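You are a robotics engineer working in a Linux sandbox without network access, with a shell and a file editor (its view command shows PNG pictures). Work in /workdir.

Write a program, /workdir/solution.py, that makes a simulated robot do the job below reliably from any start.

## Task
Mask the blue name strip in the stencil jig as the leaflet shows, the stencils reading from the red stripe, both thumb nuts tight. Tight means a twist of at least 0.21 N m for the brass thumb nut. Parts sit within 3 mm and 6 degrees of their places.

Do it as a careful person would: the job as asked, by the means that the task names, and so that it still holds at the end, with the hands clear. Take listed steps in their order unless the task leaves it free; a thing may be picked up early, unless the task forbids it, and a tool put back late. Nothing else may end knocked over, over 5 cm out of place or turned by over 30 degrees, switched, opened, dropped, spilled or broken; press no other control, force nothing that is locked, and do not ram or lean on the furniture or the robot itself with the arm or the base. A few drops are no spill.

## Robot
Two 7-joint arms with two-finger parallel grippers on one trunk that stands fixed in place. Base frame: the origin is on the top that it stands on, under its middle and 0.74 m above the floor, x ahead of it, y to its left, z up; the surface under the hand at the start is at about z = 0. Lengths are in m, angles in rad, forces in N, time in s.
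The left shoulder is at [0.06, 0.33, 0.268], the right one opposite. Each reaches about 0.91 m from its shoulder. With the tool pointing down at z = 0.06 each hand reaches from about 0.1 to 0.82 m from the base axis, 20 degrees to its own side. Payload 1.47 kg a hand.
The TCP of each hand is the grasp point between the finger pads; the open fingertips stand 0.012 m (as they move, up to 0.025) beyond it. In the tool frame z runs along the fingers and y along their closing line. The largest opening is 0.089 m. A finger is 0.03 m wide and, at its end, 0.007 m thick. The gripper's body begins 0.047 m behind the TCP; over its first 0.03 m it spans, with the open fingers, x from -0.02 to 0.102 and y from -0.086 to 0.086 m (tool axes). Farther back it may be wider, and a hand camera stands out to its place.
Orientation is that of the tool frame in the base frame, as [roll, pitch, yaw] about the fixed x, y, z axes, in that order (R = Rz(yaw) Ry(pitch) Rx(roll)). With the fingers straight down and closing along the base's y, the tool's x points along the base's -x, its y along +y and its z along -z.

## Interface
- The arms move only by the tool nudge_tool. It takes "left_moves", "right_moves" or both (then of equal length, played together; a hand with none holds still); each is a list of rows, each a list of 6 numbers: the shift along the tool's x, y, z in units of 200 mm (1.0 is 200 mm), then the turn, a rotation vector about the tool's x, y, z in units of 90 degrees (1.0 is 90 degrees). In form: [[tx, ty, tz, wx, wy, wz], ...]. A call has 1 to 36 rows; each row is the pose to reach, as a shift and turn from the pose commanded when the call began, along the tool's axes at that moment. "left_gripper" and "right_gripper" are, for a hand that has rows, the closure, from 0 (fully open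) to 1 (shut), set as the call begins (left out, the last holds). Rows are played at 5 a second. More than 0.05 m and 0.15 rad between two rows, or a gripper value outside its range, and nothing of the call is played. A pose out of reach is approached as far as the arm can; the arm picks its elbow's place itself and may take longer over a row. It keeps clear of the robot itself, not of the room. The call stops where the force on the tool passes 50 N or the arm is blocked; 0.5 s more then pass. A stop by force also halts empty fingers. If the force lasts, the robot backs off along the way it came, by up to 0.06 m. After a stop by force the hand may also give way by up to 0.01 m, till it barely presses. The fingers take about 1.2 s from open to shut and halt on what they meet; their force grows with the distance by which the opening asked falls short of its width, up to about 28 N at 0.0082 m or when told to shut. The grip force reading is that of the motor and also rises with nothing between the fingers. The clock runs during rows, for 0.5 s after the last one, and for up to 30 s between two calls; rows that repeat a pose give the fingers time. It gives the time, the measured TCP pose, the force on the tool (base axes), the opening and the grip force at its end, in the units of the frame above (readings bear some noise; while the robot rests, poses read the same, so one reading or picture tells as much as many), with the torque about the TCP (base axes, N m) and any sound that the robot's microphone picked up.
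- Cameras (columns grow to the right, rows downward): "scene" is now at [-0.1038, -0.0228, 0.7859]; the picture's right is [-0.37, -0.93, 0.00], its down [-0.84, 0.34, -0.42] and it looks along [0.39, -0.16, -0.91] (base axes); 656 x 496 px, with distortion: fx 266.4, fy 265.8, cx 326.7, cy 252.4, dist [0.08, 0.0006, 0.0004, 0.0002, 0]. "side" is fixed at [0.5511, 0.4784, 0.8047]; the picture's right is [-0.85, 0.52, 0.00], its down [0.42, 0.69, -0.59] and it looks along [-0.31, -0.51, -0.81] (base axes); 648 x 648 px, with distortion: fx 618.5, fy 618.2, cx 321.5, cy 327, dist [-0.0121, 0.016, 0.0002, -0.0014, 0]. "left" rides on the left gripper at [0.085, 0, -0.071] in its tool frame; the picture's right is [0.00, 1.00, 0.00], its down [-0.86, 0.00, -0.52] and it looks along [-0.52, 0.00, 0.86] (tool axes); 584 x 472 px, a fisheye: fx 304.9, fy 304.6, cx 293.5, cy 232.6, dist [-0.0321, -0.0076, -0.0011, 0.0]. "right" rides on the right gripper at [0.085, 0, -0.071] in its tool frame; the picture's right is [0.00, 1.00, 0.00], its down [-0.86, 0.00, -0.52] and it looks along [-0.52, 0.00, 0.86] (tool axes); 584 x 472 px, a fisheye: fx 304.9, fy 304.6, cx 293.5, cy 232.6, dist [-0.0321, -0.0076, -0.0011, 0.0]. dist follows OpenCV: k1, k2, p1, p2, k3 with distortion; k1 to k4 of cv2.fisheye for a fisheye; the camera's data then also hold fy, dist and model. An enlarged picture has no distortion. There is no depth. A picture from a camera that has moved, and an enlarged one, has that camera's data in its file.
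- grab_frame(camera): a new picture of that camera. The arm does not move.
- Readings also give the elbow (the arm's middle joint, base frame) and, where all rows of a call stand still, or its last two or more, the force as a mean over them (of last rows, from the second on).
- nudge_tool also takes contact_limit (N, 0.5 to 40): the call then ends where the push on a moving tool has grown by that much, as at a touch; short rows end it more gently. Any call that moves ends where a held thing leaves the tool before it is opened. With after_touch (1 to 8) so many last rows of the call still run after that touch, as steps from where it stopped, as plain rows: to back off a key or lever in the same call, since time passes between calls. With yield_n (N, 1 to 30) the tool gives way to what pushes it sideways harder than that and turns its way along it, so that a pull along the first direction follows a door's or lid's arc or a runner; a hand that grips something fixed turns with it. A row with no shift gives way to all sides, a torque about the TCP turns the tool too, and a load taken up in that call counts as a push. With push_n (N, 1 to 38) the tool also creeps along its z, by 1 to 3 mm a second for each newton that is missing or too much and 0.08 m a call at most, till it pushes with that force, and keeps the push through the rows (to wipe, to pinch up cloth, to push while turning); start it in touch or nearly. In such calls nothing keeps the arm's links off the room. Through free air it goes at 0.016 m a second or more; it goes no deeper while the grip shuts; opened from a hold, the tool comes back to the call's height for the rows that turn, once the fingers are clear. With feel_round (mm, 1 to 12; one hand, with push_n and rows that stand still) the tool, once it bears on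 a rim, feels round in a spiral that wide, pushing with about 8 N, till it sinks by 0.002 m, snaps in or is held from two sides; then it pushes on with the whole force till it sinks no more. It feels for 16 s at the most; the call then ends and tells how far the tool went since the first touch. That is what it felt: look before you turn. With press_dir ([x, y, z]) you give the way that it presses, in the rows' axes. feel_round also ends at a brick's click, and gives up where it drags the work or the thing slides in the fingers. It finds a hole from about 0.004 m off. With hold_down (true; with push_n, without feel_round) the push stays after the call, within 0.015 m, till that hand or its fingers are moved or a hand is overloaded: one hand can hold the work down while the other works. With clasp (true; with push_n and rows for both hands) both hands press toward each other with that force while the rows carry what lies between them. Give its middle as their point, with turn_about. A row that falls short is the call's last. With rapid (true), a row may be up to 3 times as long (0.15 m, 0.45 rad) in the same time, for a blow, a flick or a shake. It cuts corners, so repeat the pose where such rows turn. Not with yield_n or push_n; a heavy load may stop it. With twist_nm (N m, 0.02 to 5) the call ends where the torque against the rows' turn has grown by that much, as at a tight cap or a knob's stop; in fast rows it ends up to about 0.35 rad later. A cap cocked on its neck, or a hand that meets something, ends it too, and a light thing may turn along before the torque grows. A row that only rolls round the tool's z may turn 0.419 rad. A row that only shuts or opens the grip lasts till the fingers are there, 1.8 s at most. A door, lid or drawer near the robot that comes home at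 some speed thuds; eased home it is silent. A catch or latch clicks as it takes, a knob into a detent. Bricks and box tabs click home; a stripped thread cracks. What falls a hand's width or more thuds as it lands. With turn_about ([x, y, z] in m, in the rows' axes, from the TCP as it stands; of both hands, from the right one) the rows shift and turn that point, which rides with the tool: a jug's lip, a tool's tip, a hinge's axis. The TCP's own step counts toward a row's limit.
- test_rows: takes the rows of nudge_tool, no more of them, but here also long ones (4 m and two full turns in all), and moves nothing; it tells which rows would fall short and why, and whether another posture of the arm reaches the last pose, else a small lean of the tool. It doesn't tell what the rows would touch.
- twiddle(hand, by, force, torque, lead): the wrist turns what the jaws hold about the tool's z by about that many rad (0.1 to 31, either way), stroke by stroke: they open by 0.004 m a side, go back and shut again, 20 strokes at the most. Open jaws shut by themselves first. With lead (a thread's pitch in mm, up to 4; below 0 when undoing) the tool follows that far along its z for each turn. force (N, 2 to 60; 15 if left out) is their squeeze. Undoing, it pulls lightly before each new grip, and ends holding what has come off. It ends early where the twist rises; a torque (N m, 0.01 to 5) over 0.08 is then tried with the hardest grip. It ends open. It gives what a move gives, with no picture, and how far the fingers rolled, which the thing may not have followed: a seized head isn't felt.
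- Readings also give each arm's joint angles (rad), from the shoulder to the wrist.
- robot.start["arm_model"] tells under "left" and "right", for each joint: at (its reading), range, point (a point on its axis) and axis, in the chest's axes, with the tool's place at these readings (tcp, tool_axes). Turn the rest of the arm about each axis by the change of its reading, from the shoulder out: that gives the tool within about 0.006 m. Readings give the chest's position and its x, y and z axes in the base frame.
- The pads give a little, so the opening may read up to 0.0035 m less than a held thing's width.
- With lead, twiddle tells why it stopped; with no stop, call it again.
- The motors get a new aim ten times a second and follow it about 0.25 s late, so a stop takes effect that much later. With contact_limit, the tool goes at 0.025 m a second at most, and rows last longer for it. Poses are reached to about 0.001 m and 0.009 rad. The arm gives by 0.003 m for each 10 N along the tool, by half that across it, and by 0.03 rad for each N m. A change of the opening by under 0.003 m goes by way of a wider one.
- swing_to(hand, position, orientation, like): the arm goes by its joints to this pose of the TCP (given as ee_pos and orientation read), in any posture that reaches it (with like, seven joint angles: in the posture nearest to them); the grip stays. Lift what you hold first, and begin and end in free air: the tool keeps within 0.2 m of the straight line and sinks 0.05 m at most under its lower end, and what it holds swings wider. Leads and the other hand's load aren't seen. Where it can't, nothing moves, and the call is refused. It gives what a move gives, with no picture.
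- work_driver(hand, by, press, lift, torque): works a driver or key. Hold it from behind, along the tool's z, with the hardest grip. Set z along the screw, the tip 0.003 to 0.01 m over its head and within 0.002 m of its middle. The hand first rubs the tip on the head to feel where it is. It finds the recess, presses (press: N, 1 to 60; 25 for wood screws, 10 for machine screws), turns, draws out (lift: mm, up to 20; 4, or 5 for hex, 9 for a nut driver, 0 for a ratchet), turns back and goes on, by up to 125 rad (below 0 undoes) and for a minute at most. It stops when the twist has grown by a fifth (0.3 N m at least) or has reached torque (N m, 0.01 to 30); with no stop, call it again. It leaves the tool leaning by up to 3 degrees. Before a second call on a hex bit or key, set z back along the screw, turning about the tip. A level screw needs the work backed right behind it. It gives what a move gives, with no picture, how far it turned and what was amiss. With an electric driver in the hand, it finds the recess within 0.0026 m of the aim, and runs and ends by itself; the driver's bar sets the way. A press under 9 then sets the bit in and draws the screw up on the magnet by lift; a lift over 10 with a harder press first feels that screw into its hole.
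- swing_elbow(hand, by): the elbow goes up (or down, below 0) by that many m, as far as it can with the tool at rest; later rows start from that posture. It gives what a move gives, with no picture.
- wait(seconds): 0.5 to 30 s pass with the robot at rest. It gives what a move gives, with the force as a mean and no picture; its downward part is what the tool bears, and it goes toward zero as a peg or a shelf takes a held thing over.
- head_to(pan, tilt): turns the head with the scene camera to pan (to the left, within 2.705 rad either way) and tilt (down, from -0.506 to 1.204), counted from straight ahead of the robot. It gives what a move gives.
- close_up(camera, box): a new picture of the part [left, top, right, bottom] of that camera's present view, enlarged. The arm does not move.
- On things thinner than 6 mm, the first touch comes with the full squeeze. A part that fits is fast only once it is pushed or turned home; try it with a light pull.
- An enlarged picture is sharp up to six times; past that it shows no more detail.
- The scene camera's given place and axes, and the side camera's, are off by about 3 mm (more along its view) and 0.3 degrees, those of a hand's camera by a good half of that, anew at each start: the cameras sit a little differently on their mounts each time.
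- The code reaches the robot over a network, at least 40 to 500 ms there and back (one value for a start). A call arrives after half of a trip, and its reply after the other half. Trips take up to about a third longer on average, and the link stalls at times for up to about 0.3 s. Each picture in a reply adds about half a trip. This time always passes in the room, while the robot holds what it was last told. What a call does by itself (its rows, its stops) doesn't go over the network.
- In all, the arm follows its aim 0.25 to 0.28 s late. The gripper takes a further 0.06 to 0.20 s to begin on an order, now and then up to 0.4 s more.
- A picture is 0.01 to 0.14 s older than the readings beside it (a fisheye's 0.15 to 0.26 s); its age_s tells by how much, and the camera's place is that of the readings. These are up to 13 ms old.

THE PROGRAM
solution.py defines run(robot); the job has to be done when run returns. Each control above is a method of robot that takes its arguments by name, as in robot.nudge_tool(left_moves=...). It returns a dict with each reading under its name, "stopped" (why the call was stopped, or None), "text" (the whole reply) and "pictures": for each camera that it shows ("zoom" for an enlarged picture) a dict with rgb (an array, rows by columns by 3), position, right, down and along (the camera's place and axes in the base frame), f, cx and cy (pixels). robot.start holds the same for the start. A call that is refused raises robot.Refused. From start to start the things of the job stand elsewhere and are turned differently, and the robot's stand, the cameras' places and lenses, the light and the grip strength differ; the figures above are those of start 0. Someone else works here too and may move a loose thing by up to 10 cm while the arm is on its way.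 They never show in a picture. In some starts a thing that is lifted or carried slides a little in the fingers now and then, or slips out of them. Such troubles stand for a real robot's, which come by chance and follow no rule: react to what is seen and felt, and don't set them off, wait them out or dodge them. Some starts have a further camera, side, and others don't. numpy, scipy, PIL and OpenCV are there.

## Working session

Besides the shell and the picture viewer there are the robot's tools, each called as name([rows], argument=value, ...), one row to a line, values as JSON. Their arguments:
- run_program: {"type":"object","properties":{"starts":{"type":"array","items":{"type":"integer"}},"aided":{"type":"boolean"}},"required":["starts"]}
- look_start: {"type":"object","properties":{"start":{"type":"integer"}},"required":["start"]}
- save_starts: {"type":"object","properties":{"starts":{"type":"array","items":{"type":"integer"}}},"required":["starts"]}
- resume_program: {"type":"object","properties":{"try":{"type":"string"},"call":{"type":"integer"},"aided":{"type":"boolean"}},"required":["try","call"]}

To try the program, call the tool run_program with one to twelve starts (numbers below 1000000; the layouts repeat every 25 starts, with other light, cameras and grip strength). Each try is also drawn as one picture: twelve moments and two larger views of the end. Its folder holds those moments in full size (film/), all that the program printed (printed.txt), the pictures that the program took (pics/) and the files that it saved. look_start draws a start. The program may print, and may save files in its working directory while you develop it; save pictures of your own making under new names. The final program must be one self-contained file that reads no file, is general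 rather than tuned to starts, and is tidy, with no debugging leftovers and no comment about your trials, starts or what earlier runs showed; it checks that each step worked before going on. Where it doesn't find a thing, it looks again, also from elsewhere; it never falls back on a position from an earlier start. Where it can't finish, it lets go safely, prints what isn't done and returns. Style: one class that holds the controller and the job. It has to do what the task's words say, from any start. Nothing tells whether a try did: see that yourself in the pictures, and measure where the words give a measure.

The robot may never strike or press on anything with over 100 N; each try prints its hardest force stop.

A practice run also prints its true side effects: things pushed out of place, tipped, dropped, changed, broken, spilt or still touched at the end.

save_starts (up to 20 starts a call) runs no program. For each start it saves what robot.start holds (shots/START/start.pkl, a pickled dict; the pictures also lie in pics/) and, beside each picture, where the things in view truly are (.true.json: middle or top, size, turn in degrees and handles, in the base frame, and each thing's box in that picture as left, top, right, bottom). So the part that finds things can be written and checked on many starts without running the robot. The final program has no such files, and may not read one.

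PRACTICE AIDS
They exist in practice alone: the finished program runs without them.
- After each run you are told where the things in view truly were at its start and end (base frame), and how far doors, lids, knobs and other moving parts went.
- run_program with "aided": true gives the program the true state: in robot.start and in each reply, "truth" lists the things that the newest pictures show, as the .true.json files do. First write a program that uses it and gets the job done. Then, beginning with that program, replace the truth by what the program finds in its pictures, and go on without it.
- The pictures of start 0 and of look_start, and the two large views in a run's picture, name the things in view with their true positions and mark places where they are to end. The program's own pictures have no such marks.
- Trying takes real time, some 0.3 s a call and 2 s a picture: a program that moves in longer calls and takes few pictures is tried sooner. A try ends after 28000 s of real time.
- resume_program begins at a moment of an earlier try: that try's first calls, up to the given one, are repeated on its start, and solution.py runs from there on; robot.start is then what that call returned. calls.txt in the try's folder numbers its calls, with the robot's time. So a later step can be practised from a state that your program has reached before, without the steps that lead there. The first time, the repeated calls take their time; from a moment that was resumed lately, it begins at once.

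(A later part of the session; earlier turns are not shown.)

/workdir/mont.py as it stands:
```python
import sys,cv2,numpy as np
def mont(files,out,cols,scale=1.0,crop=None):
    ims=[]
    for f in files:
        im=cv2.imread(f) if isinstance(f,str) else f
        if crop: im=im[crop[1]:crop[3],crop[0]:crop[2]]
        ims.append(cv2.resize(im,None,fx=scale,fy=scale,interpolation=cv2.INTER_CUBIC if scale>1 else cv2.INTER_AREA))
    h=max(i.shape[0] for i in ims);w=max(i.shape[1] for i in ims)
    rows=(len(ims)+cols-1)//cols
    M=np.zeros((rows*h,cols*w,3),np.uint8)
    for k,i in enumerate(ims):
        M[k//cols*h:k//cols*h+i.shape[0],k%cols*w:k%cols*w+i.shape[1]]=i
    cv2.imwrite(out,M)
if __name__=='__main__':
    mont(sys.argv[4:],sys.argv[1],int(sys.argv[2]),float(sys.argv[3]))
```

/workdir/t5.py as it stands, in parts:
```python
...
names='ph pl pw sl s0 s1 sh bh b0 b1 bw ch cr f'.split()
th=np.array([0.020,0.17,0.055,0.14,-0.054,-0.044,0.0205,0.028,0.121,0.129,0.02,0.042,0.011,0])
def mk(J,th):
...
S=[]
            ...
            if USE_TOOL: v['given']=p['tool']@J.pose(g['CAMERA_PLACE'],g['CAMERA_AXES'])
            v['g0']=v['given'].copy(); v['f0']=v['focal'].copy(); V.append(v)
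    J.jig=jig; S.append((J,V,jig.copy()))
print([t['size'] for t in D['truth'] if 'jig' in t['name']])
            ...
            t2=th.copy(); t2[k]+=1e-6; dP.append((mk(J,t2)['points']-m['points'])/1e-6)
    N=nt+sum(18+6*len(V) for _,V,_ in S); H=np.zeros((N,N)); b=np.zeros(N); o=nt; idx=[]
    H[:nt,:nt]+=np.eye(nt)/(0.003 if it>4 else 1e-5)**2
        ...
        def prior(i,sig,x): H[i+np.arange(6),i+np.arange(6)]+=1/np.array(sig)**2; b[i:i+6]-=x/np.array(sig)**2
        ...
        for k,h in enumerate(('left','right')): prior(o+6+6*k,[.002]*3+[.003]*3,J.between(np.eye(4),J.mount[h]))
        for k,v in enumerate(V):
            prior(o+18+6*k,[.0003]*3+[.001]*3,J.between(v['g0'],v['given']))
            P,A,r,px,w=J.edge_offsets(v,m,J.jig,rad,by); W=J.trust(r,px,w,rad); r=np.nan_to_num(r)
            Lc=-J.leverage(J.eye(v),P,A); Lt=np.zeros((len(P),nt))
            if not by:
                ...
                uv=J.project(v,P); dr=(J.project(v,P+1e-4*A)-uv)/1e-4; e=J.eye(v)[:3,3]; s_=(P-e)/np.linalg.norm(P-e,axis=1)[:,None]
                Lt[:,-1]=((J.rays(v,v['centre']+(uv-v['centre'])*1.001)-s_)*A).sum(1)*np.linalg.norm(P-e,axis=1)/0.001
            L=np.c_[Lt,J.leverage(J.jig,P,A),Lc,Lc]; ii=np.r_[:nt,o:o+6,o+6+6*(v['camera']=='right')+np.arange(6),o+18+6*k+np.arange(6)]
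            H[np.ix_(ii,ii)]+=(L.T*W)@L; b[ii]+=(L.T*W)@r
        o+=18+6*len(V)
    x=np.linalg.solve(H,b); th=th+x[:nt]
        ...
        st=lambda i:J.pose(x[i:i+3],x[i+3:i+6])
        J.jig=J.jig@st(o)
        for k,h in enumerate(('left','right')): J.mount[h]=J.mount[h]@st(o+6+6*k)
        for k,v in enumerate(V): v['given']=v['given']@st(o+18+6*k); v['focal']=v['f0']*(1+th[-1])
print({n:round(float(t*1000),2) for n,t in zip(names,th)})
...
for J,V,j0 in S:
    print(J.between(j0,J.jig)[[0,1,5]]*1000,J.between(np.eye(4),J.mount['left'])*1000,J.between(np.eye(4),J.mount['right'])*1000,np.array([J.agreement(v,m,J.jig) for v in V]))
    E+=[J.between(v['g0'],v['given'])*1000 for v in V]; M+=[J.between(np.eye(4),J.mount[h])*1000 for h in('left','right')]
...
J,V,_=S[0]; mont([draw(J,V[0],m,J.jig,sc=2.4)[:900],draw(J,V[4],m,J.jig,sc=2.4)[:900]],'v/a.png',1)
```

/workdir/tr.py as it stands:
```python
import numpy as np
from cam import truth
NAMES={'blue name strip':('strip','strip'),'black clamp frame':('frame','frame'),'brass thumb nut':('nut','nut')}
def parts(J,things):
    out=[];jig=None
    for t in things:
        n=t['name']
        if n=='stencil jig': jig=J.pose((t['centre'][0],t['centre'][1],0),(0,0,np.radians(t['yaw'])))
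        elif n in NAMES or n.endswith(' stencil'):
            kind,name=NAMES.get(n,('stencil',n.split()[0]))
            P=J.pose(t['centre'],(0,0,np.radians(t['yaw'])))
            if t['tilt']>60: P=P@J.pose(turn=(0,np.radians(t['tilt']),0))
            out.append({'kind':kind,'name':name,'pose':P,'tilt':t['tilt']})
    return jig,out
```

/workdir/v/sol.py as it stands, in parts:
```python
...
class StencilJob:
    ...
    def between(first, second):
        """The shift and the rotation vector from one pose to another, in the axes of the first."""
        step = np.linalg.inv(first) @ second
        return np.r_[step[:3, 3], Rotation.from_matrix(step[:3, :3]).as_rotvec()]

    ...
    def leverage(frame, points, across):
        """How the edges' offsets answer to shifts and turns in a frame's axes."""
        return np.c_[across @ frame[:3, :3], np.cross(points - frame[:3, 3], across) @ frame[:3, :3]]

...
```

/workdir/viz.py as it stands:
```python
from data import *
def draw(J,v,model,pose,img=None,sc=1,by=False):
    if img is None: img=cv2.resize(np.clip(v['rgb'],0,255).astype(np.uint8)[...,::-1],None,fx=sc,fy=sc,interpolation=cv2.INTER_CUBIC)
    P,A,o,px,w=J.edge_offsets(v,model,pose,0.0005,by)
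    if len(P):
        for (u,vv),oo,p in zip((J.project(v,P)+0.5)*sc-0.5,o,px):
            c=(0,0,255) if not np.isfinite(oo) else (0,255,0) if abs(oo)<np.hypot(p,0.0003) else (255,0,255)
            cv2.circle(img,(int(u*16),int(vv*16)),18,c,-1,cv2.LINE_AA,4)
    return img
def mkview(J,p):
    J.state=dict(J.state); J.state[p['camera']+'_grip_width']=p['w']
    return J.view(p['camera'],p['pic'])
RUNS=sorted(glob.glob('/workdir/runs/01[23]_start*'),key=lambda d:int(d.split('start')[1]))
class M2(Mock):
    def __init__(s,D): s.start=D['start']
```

```bash
cd /workdir && python3 - <<'EOF'
s=open('t5.py').read()
# per-camera focal scale, global k1
s=s.replace("sum(18+6*len(V)","sum(20+6*len(V)").replace("o+=18+6*len(V)","o+=20+6*len(V)").replace("o+18+6*k","o+20+6*k")
s=s.replace("J.jig=jig; S.append","J.jig=jig; J.fs=np.zeros(2); S.append")
s=s.replace("        for k,v in enumerate(V):\n            prior(","        for k in range(2): H[o+18+k,o+18+k]+=1/0.01**2; b[o+18+k]-=J.fs[k]/0.01**2\n        for k,v in enumerate(V):\n            prior(")
s=s.replace("Lt=np.zeros((len(P),nt))","Lt=np.zeros((len(P),nt)); Lf=np.zeros(len(P))")
s=s.replace("Lt[:,-1]=((J.rays","Lf=((J.rays")
s=s.replace("            L=np.c_[Lt,J.leverage(J.jig,P,A),Lc,Lc]; ii=np.r_[:nt,","                Lt[:,-1]=Lf*(np.linalg.norm(uv-v['centre'],axis=1)/305)**2\n            L=np.c_[Lt,Lf,J.leverage(J.jig,P,A),Lc,Lc]; ii=np.r_[:nt,o+18+(v['camera']=='right'),")
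s=s.replace("v['focal']=v['f0']*(1+th[-1])","v['focal']=v['f0']*(1+J.fs[int(v['camera']=='right')]); v['reach']=v['r0']*(1+th[-1]*v['r0']**2)")
s=s.replace("        J.jig=J.jig@st(o)","        J.jig=J.jig@st(o); J.fs=J.fs+x[o+18:o+20]")
s=s.replace("v['f0']=v['focal'].copy();","v['f0']=v['focal'].copy(); v['r0']=v['reach'].copy();")
s=s.replace("print(J.between(j0,J.jig)[[0,1,5]]*1000,","print(J.fs*1000,J.between(j0,J.jig)[[0,1,5]]*1000,")
s=s.replace("th=np.array([0.020,0.17,0.055,0.14,-0.054,-0.044,0.0205,0.028,0.121,0.129,0.02,0.042,0.011,0])","th=np.array([0.0215,0.1694,0.0545,0.1405,-0.0544,-0.044,0.022,0.029,0.121,0.1283,0.0194,0.043,0.011,0])")
open('t6.py','w').write(s)
EOF
python3 t6.py
```

```text
[[0.34, 0.11, 0.054]]
{'ph': 20.72, 'pl': 169.31, 'pw': 54.43, 'sl': 140.61, 's0': -54.39, 's1': -43.91, 'sh': 21.06, 'bh': 27.97, 'b0': 120.77, 'b1': 128.19, 'bw': 19.18, 'ch': 42.59, 'cr': 11.15, 'f': -5.43}
[-0.85  0.41] [-0.47 -0.3  -1.27] [ 0.43 -0.98 -1.32 -1.53  1.56  1.37] [ 1.33 -0.32 -1.16 -3.22  2.76 -0.97] [0.84 0.89 0.83 0.87 0.9  0.86]
[-0.62  0.42] [0.02 0.36 1.73] [-0.41 -1.11 -0.79 -2.82  1.14 -2.  ] [-0.39  1.71 -1.49 -2.63 -0.78  2.3 ] [0.82 0.88 0.84 0.85 0.89 0.85]
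[2.21 1.17] [-0.22 -0.23  1.36] [ 1.45 -0.01  0.5   0.8  -0.75  0.85] [ 0.81  0.59 -0.03 -2.35  0.39 -1.15] [0.85 0.87 0.84 0.87 0.91 0.87]
[-3.18 -0.35] [-0.41  0.72  1.34] [ 1.18 -2.47 -4.45  0.72  0.33 -1.17] [ 0.67  0.99 -0.37 -1.98  1.14  1.46] [0.79 0.88 0.81 0.87 0.9  0.88]
[ 0.   -0.44] [-0.99 -0.96  3.61] [0. 0. 0. 0. 0. 0.] [-0.53 -0.25  2.39 -0.59  1.74  0.7 ] [0.67 0.91 0.83]
[-1.98  0.76] [-0.52 -0.51 -1.18] [-1.32  0.14 -1.65  0.61 -0.88  1.85] [-0.1   0.34  0.85 -4.24  3.53 -0.87] [0.81 0.87 0.81 0.53 0.63 0.54]
[0.5  2.78] [ 0.16 -0.61  1.7 ] [ 0.54 -0.14 -0.96 -1.63  3.73 -0.7 ] [ 1.97 -0.8   0.1   0.41  4.69  3.02] [0.82 0.88 0.82 0.89 0.91 0.87]
[0.77 2.59] [-0.47 -0.39  0.5 ] [ 1.51 -1.23  0.23 -0.13  1.81  1.32] [ 1.46  1.43  1.26 -0.28  2.95 -0.15] [0.88 0.9  0.86 0.87 0.92 0.86]
[ 0.12 -1.35] [-0.61 -0.3   0.08] [ 0.71 -0.96  0.77 -2.45  2.69  1.24] [ 1.54  0.68  1.69  3.69 -0.21 -0.71] [0.84 0.88 0.82 0.86 0.91 0.86]
[1.23 0.71] [-0.48  0.13 -1.17] [-1.65 -1.68  0.99 -1.34  0.82  1.1 ] [ 1.45 -0.21  1.01  0.63 -0.9  -1.14] [0.76 0.87 0.82 0.87 0.9  0.86]
[1.08 1.05] [0.31 0.14 1.48] [-1.18 -2.26  2.28 -1.81 -1.54  0.71] [ 1.4   1.05 -0.75 -2.18  0.23 -1.13] [0.84 0.89 0.85 0.86 0.9  0.87]
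[1.21 0.55] [ 0.51 -0.2   2.45] [-1.17 -0.19 -1.56 -2.05  0.23  0.35] [ 0.5   0.2   0.96 -0.53  0.53 -0.  ] [0.81 0.86 0.81 0.86 0.91 0.87]
[1.   3.16] [-0.06 -0.36 -0.16] [ 0.52 -0.07  1.94 -2.02 -1.16 -0.84] [ 1.04 -0.9   0.04 -1.61  1.25  0.72] [0.84 0.9  0.85 0.88 0.9  0.87]
[-2.3  -5.88] [ 0.08  0.16 -0.92] [ 0.45 -2.48  2.64 -0.94 -2.2  -1.07] [ 0.64 -0.27 -4.63  1.9   2.43  1.  ] [0.79 0.87 0.84 0.73 0.88 0.73]
view noise [0.11 0.12 0.16 0.34 0.39 0.41] mount mean [ 0.46 -0.33 -0.05 -0.98  0.91  0.22] [0.97 1.06 1.74 1.67 1.69 1.23]
```

```bash
cd /workdir && cat >> t6.py <<'EOF'
mont([draw(S[5][0],v,m,S[5][0].jig,sc=1.2)[:500] for v in S[5][1][3:]]+[draw(S[13][0],v,m,S[13][0].jig,sc=1.2)[:500] for v in S[13][1][3::2]]+[draw(S[4][0],S[4][1][0],m,S[4][0].jig,sc=1.2)[:500]],'v/a.png',2)
EOF
python3 t6.py >/dev/null
```

```text
(no output)
```

View /workdir/v/a.png

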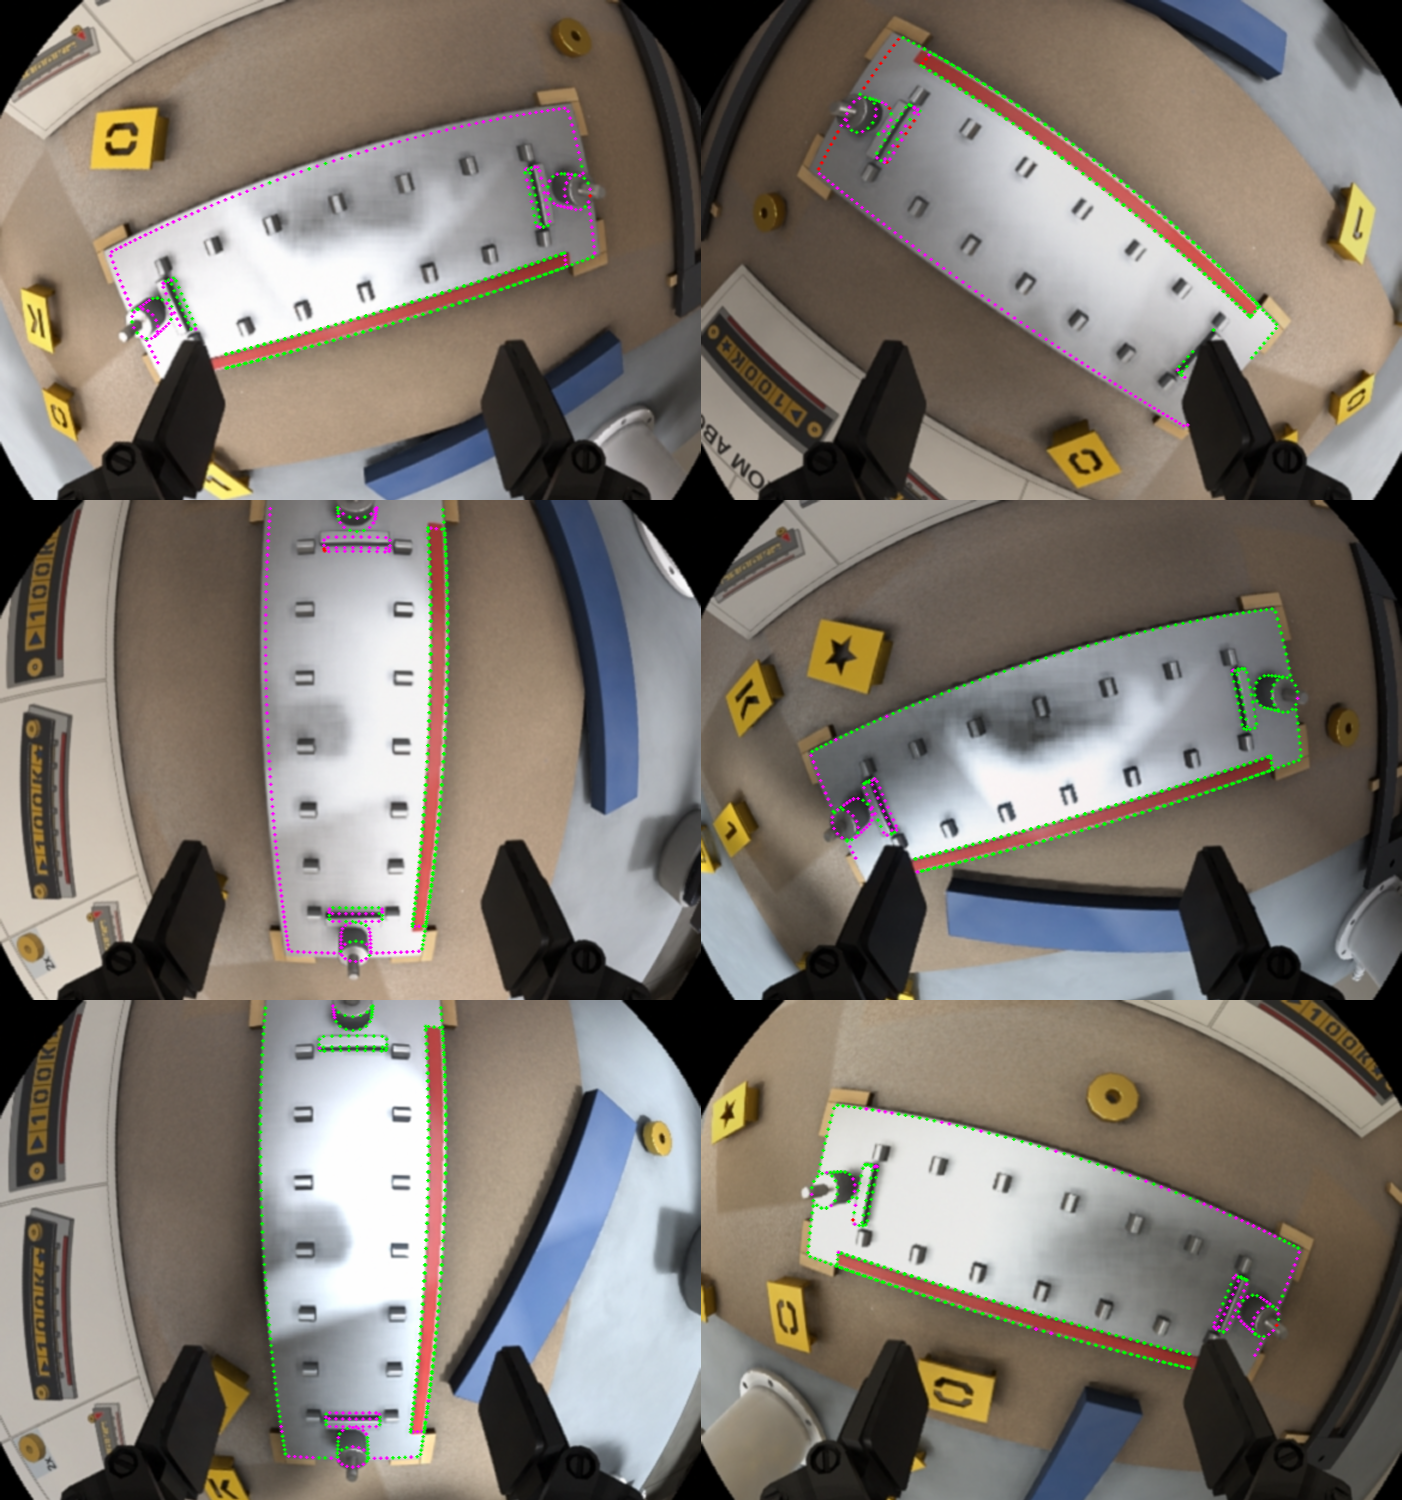

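```bash
cd /workdir; ls; wc -l src/*; cat src/a_head.py src/b_kin.py
```

```text
base.py
cam.py
data.py
helpers.py
meas.py
meas2.py
mock.py
mont.py
overlay.py
pics
runs
shots
solution.py
src
start0
t1.py
t2.py
t3.py
t4.py
t5.py
t6.py
tab.py
tail_collect.py
tr.py
v
viz.py
   85 src/a_head.py
  192 src/b_kin.py
  120 src/c_motion.py
  103 src/d_pictures.py
  164 src/e_fit.py
  146 src/g_plan.py
  810 total
"""Masks the blue name strip in the stencil jig, as the leaflet shows.

The strip goes between the pegs, six stencils go over it, the frame goes on the studs and two thumb nuts
clamp it.  Parts are found by colour and shape, then measured by fitting their edges in the hand cameras'
pictures: where they lie, again in the fingers, and once more after they are let go.

Poses are 4x4 matrices in the base frame, lengths are in metres.  The jig's frame has x in the reading
direction, y away from the red stripe and z up from the table.  A part's frame is at the middle of its box.
"""
import itertools
import time

import cv2
import numpy as np
from scipy.ndimage import map_coordinates
from scipy.sparse.csgraph import dijkstra
from scipy.spatial.transform import Rotation

HANDS = ("left", "right")

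# The parts: half sizes, and the places where they belong in the jig's frame.
HALF = {"strip": (0.12, 0.022, 0.0095), "stencil": (0.0195, 0.0265, 0.01),
        "frame": (0.165, 0.04, 0.005), "nut": (0.015, 0.015, 0.0085)}
LEAFLET = ("arrow", "one", "zero", "zero", "letter", "star")
SLOT_PITCH = 0.04
STUD_X = 0.146
STUD_TOP = 0.063
BOARD_TOP = 0.009
SEAT_Z = {"strip": 0.0305, "stencil": 0.033, "frame": 0.048, "nut": 0.0615}

# The stencils' cut-outs in millimetres, upright as they are read.
GLYPHS = {"arrow": [[(-9, -13), (12, 0), (-9, 13)]],
          "one": [[(5, 14), (-1, 14), (-8, 8), (-8, 3), (-1, 7), (-1, -14), (5, -14)]],
          "zero": [[(side * x, side * y) for x, y in ((1.5, -14), (6, -14), (11, -9), (11, 9), (6, 14), (1.5, 14),
                                                      (1.5, 9), (6, 6.5), (6, -6.5), (1.5, -9))] for side in (1, -1)],
          "letter": [[(-10.5, -14), (-5, -14), (-5, 14), (-10.5, 14)],
                     [(-2.5, 0), (5, -14), (11.5, -14), (4, 0), (11.5, 14), (5, 14)]],
          "star": [[(0, 13.3), (-4, 4.3), (-13.8, 3.3), (-6.3, -3.3), (-8.5, -12.9), (0, -8), (8.5, -12.9),
                    (6.3, -3.3), (13.8, 3.3), (4, 4.3)]]}

# Weights on the logarithms of red, green and blue that set each thing off from its surroundings.
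CUES = {"stripe": (1, -1, 0), "strip": (-1, 0, 1), "stencil": (0.2, 0.8, -1), "nut": (0.2, 0.8, -1),
        "frame": (-0.8, -0.5, 0.1)}

# Fixed things round the jig, in its frame: (middle, half size, lean about x).
ROOM = [((0, 0, -0.1), (3, 3, 0.1), 0),                     # table
        ((0, 0.1, 0.0045), (0.37, 0.265, 0.0045), 0),       # work board
        ((0, 0.335, 0.087), (0.212, 0.103, 0.161), -0.524),  # leaflet
        ((0, 0.57, 0), (3, 0.2, 3), 0),                     # wall behind the leaflet
        ((0.89, 0, 0), (0.2, 3, 3), 0),                     # wall to the right
        ((0.32, -0.11, 0.013), (0.05, 0.006, 0.004), 0),    # the frame's rests
        ((0.32, 0.15, 0.013), (0.05, 0.006, 0.004), 0),
        ((0, 0, 0.011), (0.17, 0.055, 0.011), 0),           # jig plate
        ((0, 0, 0.008), (0.181, 0.066, 0.008), 0),          # corner blocks
        ((0, 0, 0.026), (0.129, 0.033, 0.004), 0),          # pegs and end bars
        ((-STUD_X, 0, 0.032), (0.011, 0.011, 0.011), 0),    # spacers
        ((STUD_X, 0, 0.032), (0.011, 0.011, 0.011), 0),
        ((-STUD_X, 0, 0.05), (0.004, 0.004, 0.013), 0),     # studs
        ((STUD_X, 0, 0.05), (0.004, 0.004, 0.013), 0)]

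# The head's pole between the arms, in the base frame: (middle, half size, lean about y).
POLE = [((0, 0, 0.025), (0.052, 0.052, 0.025), 0), ((-0.019, 0, 0.075), (0.091, 0.03, 0.035), 0),
        ((-0.085, 0, 0.41), (0.022, 0.022, 0.31), -0.245), ((-0.16, 0, 0.8), (0.12, 0.12, 0.12), 0)]

# Balls that cover the upright right arm, from its foot: (link, x, y, z, radius).  The left is its mirror.
LIMBS = np.array([
    (0, 0, 0, -0.01, 0.066), (0, 0, 0, 0.05, 0.053), (0, 0, 0, 0.095, 0.053), (0, 0, 0, 0.14, 0.053),
    (0, 0, 0, 0.185, 0.053), (1, 0, 0, 0.23, 0.053), (1, 0, 0, 0.268, 0.055), (1, 0, 0.045, 0.268, 0.052),
    (2, 0, 0.095, 0.268, 0.055), (2, 0, 0.105, 0.32, 0.047), (2, 0, 0.09, 0.375, 0.047),
    (2, 0, 0.035, 0.41, 0.05), (2, 0, 0, 0.45, 0.05), (3, 0.01, 0, 0.5, 0.05), (3, 0.0525, 0.03, 0.561, 0.05),
    (4, 0.0525, -0.05, 0.561, 0.05), (4, 0.025, -0.06, 0.615, 0.047), (4, -0.005, -0.04, 0.665, 0.047),
    (4, -0.025, 0, 0.715, 0.048), (5, -0.025, -0.01, 0.77, 0.046), (5, -0.02, -0.055, 0.81, 0.042),
    (5, -0.02, -0.065, 0.86, 0.04), (5, -0.025, -0.05, 0.9035, 0.044), (6, -0.025, 0, 0.9035, 0.045),
    (6, -0.025, 0.045, 0.9035, 0.045), (6, -0.07, 0.035, 0.9, 0.043), (6, -0.101, 0, 0.89, 0.045),
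    (6, -0.101, 0, 0.935, 0.043), (6, -0.101, 0, 0.975, 0.042)])
PARKED = np.array([-2.8, -0.35, 0, 0.9, 0, 2.59, 0])

# The gripper, in the tool's frame.
OPENING = 0.089
PALM = np.array([(0, 0.022, -0.08, 0.036), (0, -0.022, -0.08, 0.036), (0, 0.014, -0.125, 0.043),
                 (0, -0.014, -0.125, 0.043), (0.092, 0, -0.08, 0.02), (0.062, 0, -0.103, 0.018),
                 (-0.038, 0, -0.1, 0.027)])
CAMERA_PLACE = np.array([0.085, 0, -0.07])
CAMERA_AXES = np.array([[0, -0.8558, -0.5173], [1, 0, 0], [0, -0.5173, 0.8558]])
ANGLES = np.linspace(0, 1.45, 1500)


class StencilJob:
    """The controller of the two arms, and the job."""

    def __init__(self, robot):
        self.robot = robot
        self.state = robot.start
        self.arms = {hand: self.read_arm(hand) for hand in HANDS}
        self.aim = {hand: self.tool(hand) for hand in HANDS}
        self.mount = {hand: np.eye(4) for hand in HANDS}
        self.calibrated = set()
        self.held = {hand: None for hand in HANDS}
        self.models = self.build_models()
        self.jig = None
        self.loose = []
        self.seated = []

    # ------------------------------------------------------------------ geometry

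    @staticmethod
    def pose(place=(0, 0, 0), turn=(0, 0, 0)):
        """A pose from a place and a rotation vector or matrix."""
        result = np.eye(4)
        turn = np.asarray(turn, float)
        result[:3, :3] = turn if turn.ndim == 2 else cv2.Rodrigues(turn)[0]
        result[:3, 3] = place
        return result

    @staticmethod
    def apply(pose, points):
        return np.asarray(points) @ pose[:3, :3].T + pose[:3, 3]

    @staticmethod
    def between(first, second):
        """The shift and the rotation vector from one pose to another, in the axes of the first."""
        step = np.linalg.inv(first) @ second
        return np.r_[step[:3, 3], Rotation.from_matrix(step[:3, :3]).as_rotvec()]

    def raised(self, pose, height):
        return self.pose((0, 0, height)) @ pose

    def pointing_down(self, place, yaw, lean=0.0):
        """A tool pose with the camera on the side that yaw gives; lean turns the camera's view downward."""
        return self.pose(place, (0, 0, yaw)) @ self.pose(turn=(np.pi, 0, 0)) @ self.pose(turn=(0, lean, 0))

    # ------------------------------------------------------------------ kinematics

    def read_arm(self, hand):
        """The joints' twists, the tool and the covering balls of an arm, for all joints at zero."""
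        start = self.robot.start
        model = start["arm_model"][hand]
        chest = self.pose(start["chest position"], np.array(start["chest axes"], float).T)
        axes = np.array(model["axis"]) @ chest[:3, :3].T
        axes /= np.linalg.norm(axes, axis=1)[:, None]
        points = self.apply(chest, model["point"])
        back = np.eye(4)
        twists = np.zeros((7, 4, 4))
        for i in range(7):
            axis, point = back[:3, :3] @ axes[i], self.apply(back, points[i])
            twists[i, :3, :3] = np.cross(np.eye(3), axis)
            twists[i, :3, 3] = np.cross(point, axis)
            back = self.pose(point, -model["at"][i] * axis) @ self.pose(-point) @ back
        axes_now = Rotation.from_matrix(np.array(model["tool_axes"]).T).as_matrix()
        foot = points[0] * (1, 1, 0)
        side = 1 if hand == "right" else -1
        return {"twists": twists, "tool": back @ chest @ self.pose(model["tcp"], axes_now), "foot": foot,
                "side": side, "range": np.array(model["range"]), "balls": foot + LIMBS[:, 1:4] * (1, side, 1)}

    def links(self, hand, joints):
        """For each posture the poses of the eight links, and the tool's."""
        arm = self.arms[hand]
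        angle = np.atleast_2d(joints)[:, :, None, None]
        steps = np.eye(4) + np.sin(angle) * arm["twists"] + (1 - np.cos(angle)) * (arm["twists"] @ arm["twists"])
        frames = [np.broadcast_to(np.eye(4), (len(angle), 4, 4))]
        for i in range(7):
            frames.append(frames[-1] @ steps[:, i])
        return np.stack(frames, 1), frames[-1] @ arm["tool"]

    def converge(self, hand, targets, joints):
        """Damped least squares from the given postures; returns them and whether each reached its target."""
        arm = self.arms[hand]
        axes = arm["twists"][:, [2, 0, 1], [1, 2, 0]]
        points = np.cross(axes, arm["twists"][:, :3, 3])
        low, high = arm["range"][:, 0] + 0.08, arm["range"][:, 1] - 0.08
        for _ in range(30):
            frames, tools = self.links(hand, joints)
            turn = Rotation.from_matrix(targets[:, :3, :3] @ tools[:, :3, :3].transpose(0, 2, 1)).as_rotvec()
            error = np.c_[targets[:, :3, 3] - tools[:, :3, 3], 0.3 * turn]
            axis = np.einsum("njab,jb->nja", frames[:, :7, :3, :3], axes)
            point = np.einsum("njab,jb->nja", frames[:, :7, :3, :3], points) + frames[:, :7, :3, 3]
            jacobian = np.concatenate([np.cross(axis, tools[:, None, :3, 3] - point), 0.3 * axis], 2)
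            jacobian[(joints <= low) | (joints >= high)] *= 0.1
            square = jacobian.transpose(0, 2, 1) @ jacobian + 1e-4 * np.eye(6)
            step = (jacobian @ np.linalg.solve(square, error[:, :, None]))[:, :, 0]
            step /= np.maximum(1, np.abs(step).max(1) / 0.4)[:, None]
            joints = np.clip(joints + step, low, high)
        return joints, np.linalg.norm(error, axis=1) < 2e-4

    def postures(self, hand, targets):
        """Several postures for each tool pose, with the elbow in different places, and their costs."""
        arm = self.arms[hand]
        targets = np.array(targets)
        swivels = np.array([(0, 0.1), (0.7, 0.4), (-0.7, 0.4), (1.5, 0.6), (-1.5, 0.6), (0.9, -0.6), (-0.9, -0.6)])
        wrist = targets[:, :3, 3] - 0.2 * targets[:, :3, 2] - arm["foot"]
        seeds = np.zeros((len(targets), len(swivels), 7))
        seeds[..., 0] = arm["side"] * np.arctan2(wrist[:, 1:2], wrist[:, :1]) + swivels[:, 0]
        seeds[..., 1], seeds[..., 2], seeds[..., 3], seeds[..., 5] = swivels[:, 1], -swivels[:, 0], 2.0, 1.0
        seeds = seeds.reshape(-1, 7)
        goals = np.repeat(targets, len(swivels), 0)
        rest = self.links(hand, seeds)[1][:, :3, :3].transpose(0, 2, 1) @ goals[:, :3, :3]
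        seeds[:, 6] = arm["side"] * np.arctan2(rest[:, 1, 0] - rest[:, 0, 1], rest[:, 0, 0] + rest[:, 1, 1])
        joints, reached = self.converge(hand, goals, np.clip(seeds, -2.8, 2.8))
        room = np.minimum(joints - arm["range"][:, 0], arm["range"][:, 1] - joints)
        cost = (0.3 * np.abs(joints[:, 2]) + 0.3 * np.abs(joints[:, 4]) + 0.1 * np.abs(joints[:, 6])
                + 4 * np.maximum(0, 0.45 - room).sum(1) + 3 * np.maximum(0, 0.7 - joints[:, 3]))
        cost[~reached] = np.inf
        return joints.reshape(len(targets), -1, 7), cost.reshape(len(targets), -1)

    # ------------------------------------------------------------------ clearance

    @staticmethod
    def fingertip(width):
        """How far the fingertips stand beyond the tool's point at this opening."""
        return np.sqrt(0.055 ** 2 - (width / 2 - 0.009) ** 2) - 0.03

    def gripper_balls(self, width):
        tip, gap = self.fingertip(width), width / 2
        finger = [(x, gap + 0.0035, tip - 0.0035, 0.0038) for x in (-0.012, -0.004, 0.004, 0.012)]
        finger += [(x, gap + 0.006, tip - depth, 0.007) for x in (-0.009, 0, 0.009) for depth in (0.014, 0.027)]
        finger += [(0, gap + 0.014, tip - 0.047, 0.019), (0, gap + 0.021, -0.067, 0.021)]
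        return np.vstack([finger, np.array(finger) * (1, -1, 1, 1), PALM])

    def part_balls(self, kind, pose):
        half = np.array(HALF[kind])
        radius = half[2]
        spans = [np.linspace(radius - h, h - radius, int(h / 0.012) + 2) for h in half[:2]]
        points = self.apply(pose, [(x, y, 0) for x in spans[0] for y in spans[1][[0, -1]]])
        return np.c_[points, np.full(len(points), radius + 0.001)]

    def obstacles(self, skip=()):
        """Everything that stands still, as boxes: their inverse poses and half sizes."""
        boxes = [(self.pose(middle, (0, lean, 0)), half) for middle, half, lean in POLE]
        if self.jig is None:
            boxes += [(self.pose(), (3, 3, 0.1)), (self.pose((1.45, 0, 0)), (1, 3, 0.29))]
        else:
            boxes += [(self.jig @ self.pose(middle, (lean, 0, 0)), half) for middle, half, lean in ROOM]
        boxes += [(part["pose"], HALF[part["kind"]]) for part in self.loose + self.seated
                  if not any(part is other for other in skip)]
        return np.linalg.inv([pose for pose, _ in boxes]), np.array([half for _, half in boxes])

    @staticmethod
    def gaps(centres, radii, boxes):
        """For each set of balls its least distance from the boxes."""
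        inverse, half = boxes
        local = centres @ inverse[:, :3, :3].reshape(-1, 3).T + inverse[:, :3, 3].ravel()
        outside = np.maximum(np.abs(local) - half.ravel(), 0).reshape(*centres.shape[:2], -1, 3)
        return (np.sqrt(np.einsum("...i,...i", outside, outside).min(2)) - radii).min(1)

    def tool_gaps(self, tools, balls, boxes):
        tools = np.asarray(tools)
        centres = balls[:, :3] @ tools[:, :3, :3].transpose(0, 2, 1) + tools[:, None, :3, 3]
        return self.gaps(centres, balls[:, 3], boxes)

    def arm_balls(self, hand, joints, hand_balls):
        """The middles of the balls that cover an arm in each posture, and their radii."""
        frames, tools = self.links(hand, joints)
        frames = frames[:, LIMBS[:, 0].astype(int)]
        limbs = np.einsum("nsab,sb->nsa", frames[..., :3, :3], self.arms[hand]["balls"]) + frames[..., :3, 3]
        ends = hand_balls[:, :3] @ tools[:, :3, :3].transpose(0, 2, 1) + tools[:, None, :3, 3]
        return np.concatenate([limbs, ends], 1), np.r_[LIMBS[:, 4], hand_balls[:, 3]]

    def carried_balls(self, hand):
        balls = self.gripper_balls(self.state[hand + "_grip_width"])
        part = self.held[hand]
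        return balls if part is None else np.vstack([balls, self.part_balls(part["kind"], part["in_hand"])])

    def clearance(self, hand, joints, hand_balls, boxes, other_joints=None):
        """For each posture the least gap to the room, to the other arm and to the arm's own lower links."""
        centres, radii = self.arm_balls(hand, joints, hand_balls)
        link = np.r_[LIMBS[:, 0], np.full(len(hand_balls), 8)]
        padded = radii + np.where(link < 8, 0.012, 0)
        gap = self.gaps(centres[:, link >= 2], padded[link >= 2], boxes)
        other = HANDS[hand == "left"]
        others, other_radii = self.arm_balls(other, self.joints(other) if other_joints is None else other_joints,
                                             self.carried_balls(other))
        for mine, theirs, size in ((link >= 2, others, other_radii + 0.008),
                                   (link >= 6, centres[:, link <= 2], radii[link <= 2] - 0.004)):
            square = ((centres[:, mine] ** 2).sum(2)[:, :, None] + (theirs ** 2).sum(2)[:, None]
                      - 2 * centres[:, mine] @ theirs.transpose(0, 2, 1))
            gap = np.minimum(gap, (np.sqrt(np.abs(square)) - size - padded[mine, None]).min((1, 2)))
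        return gap
```

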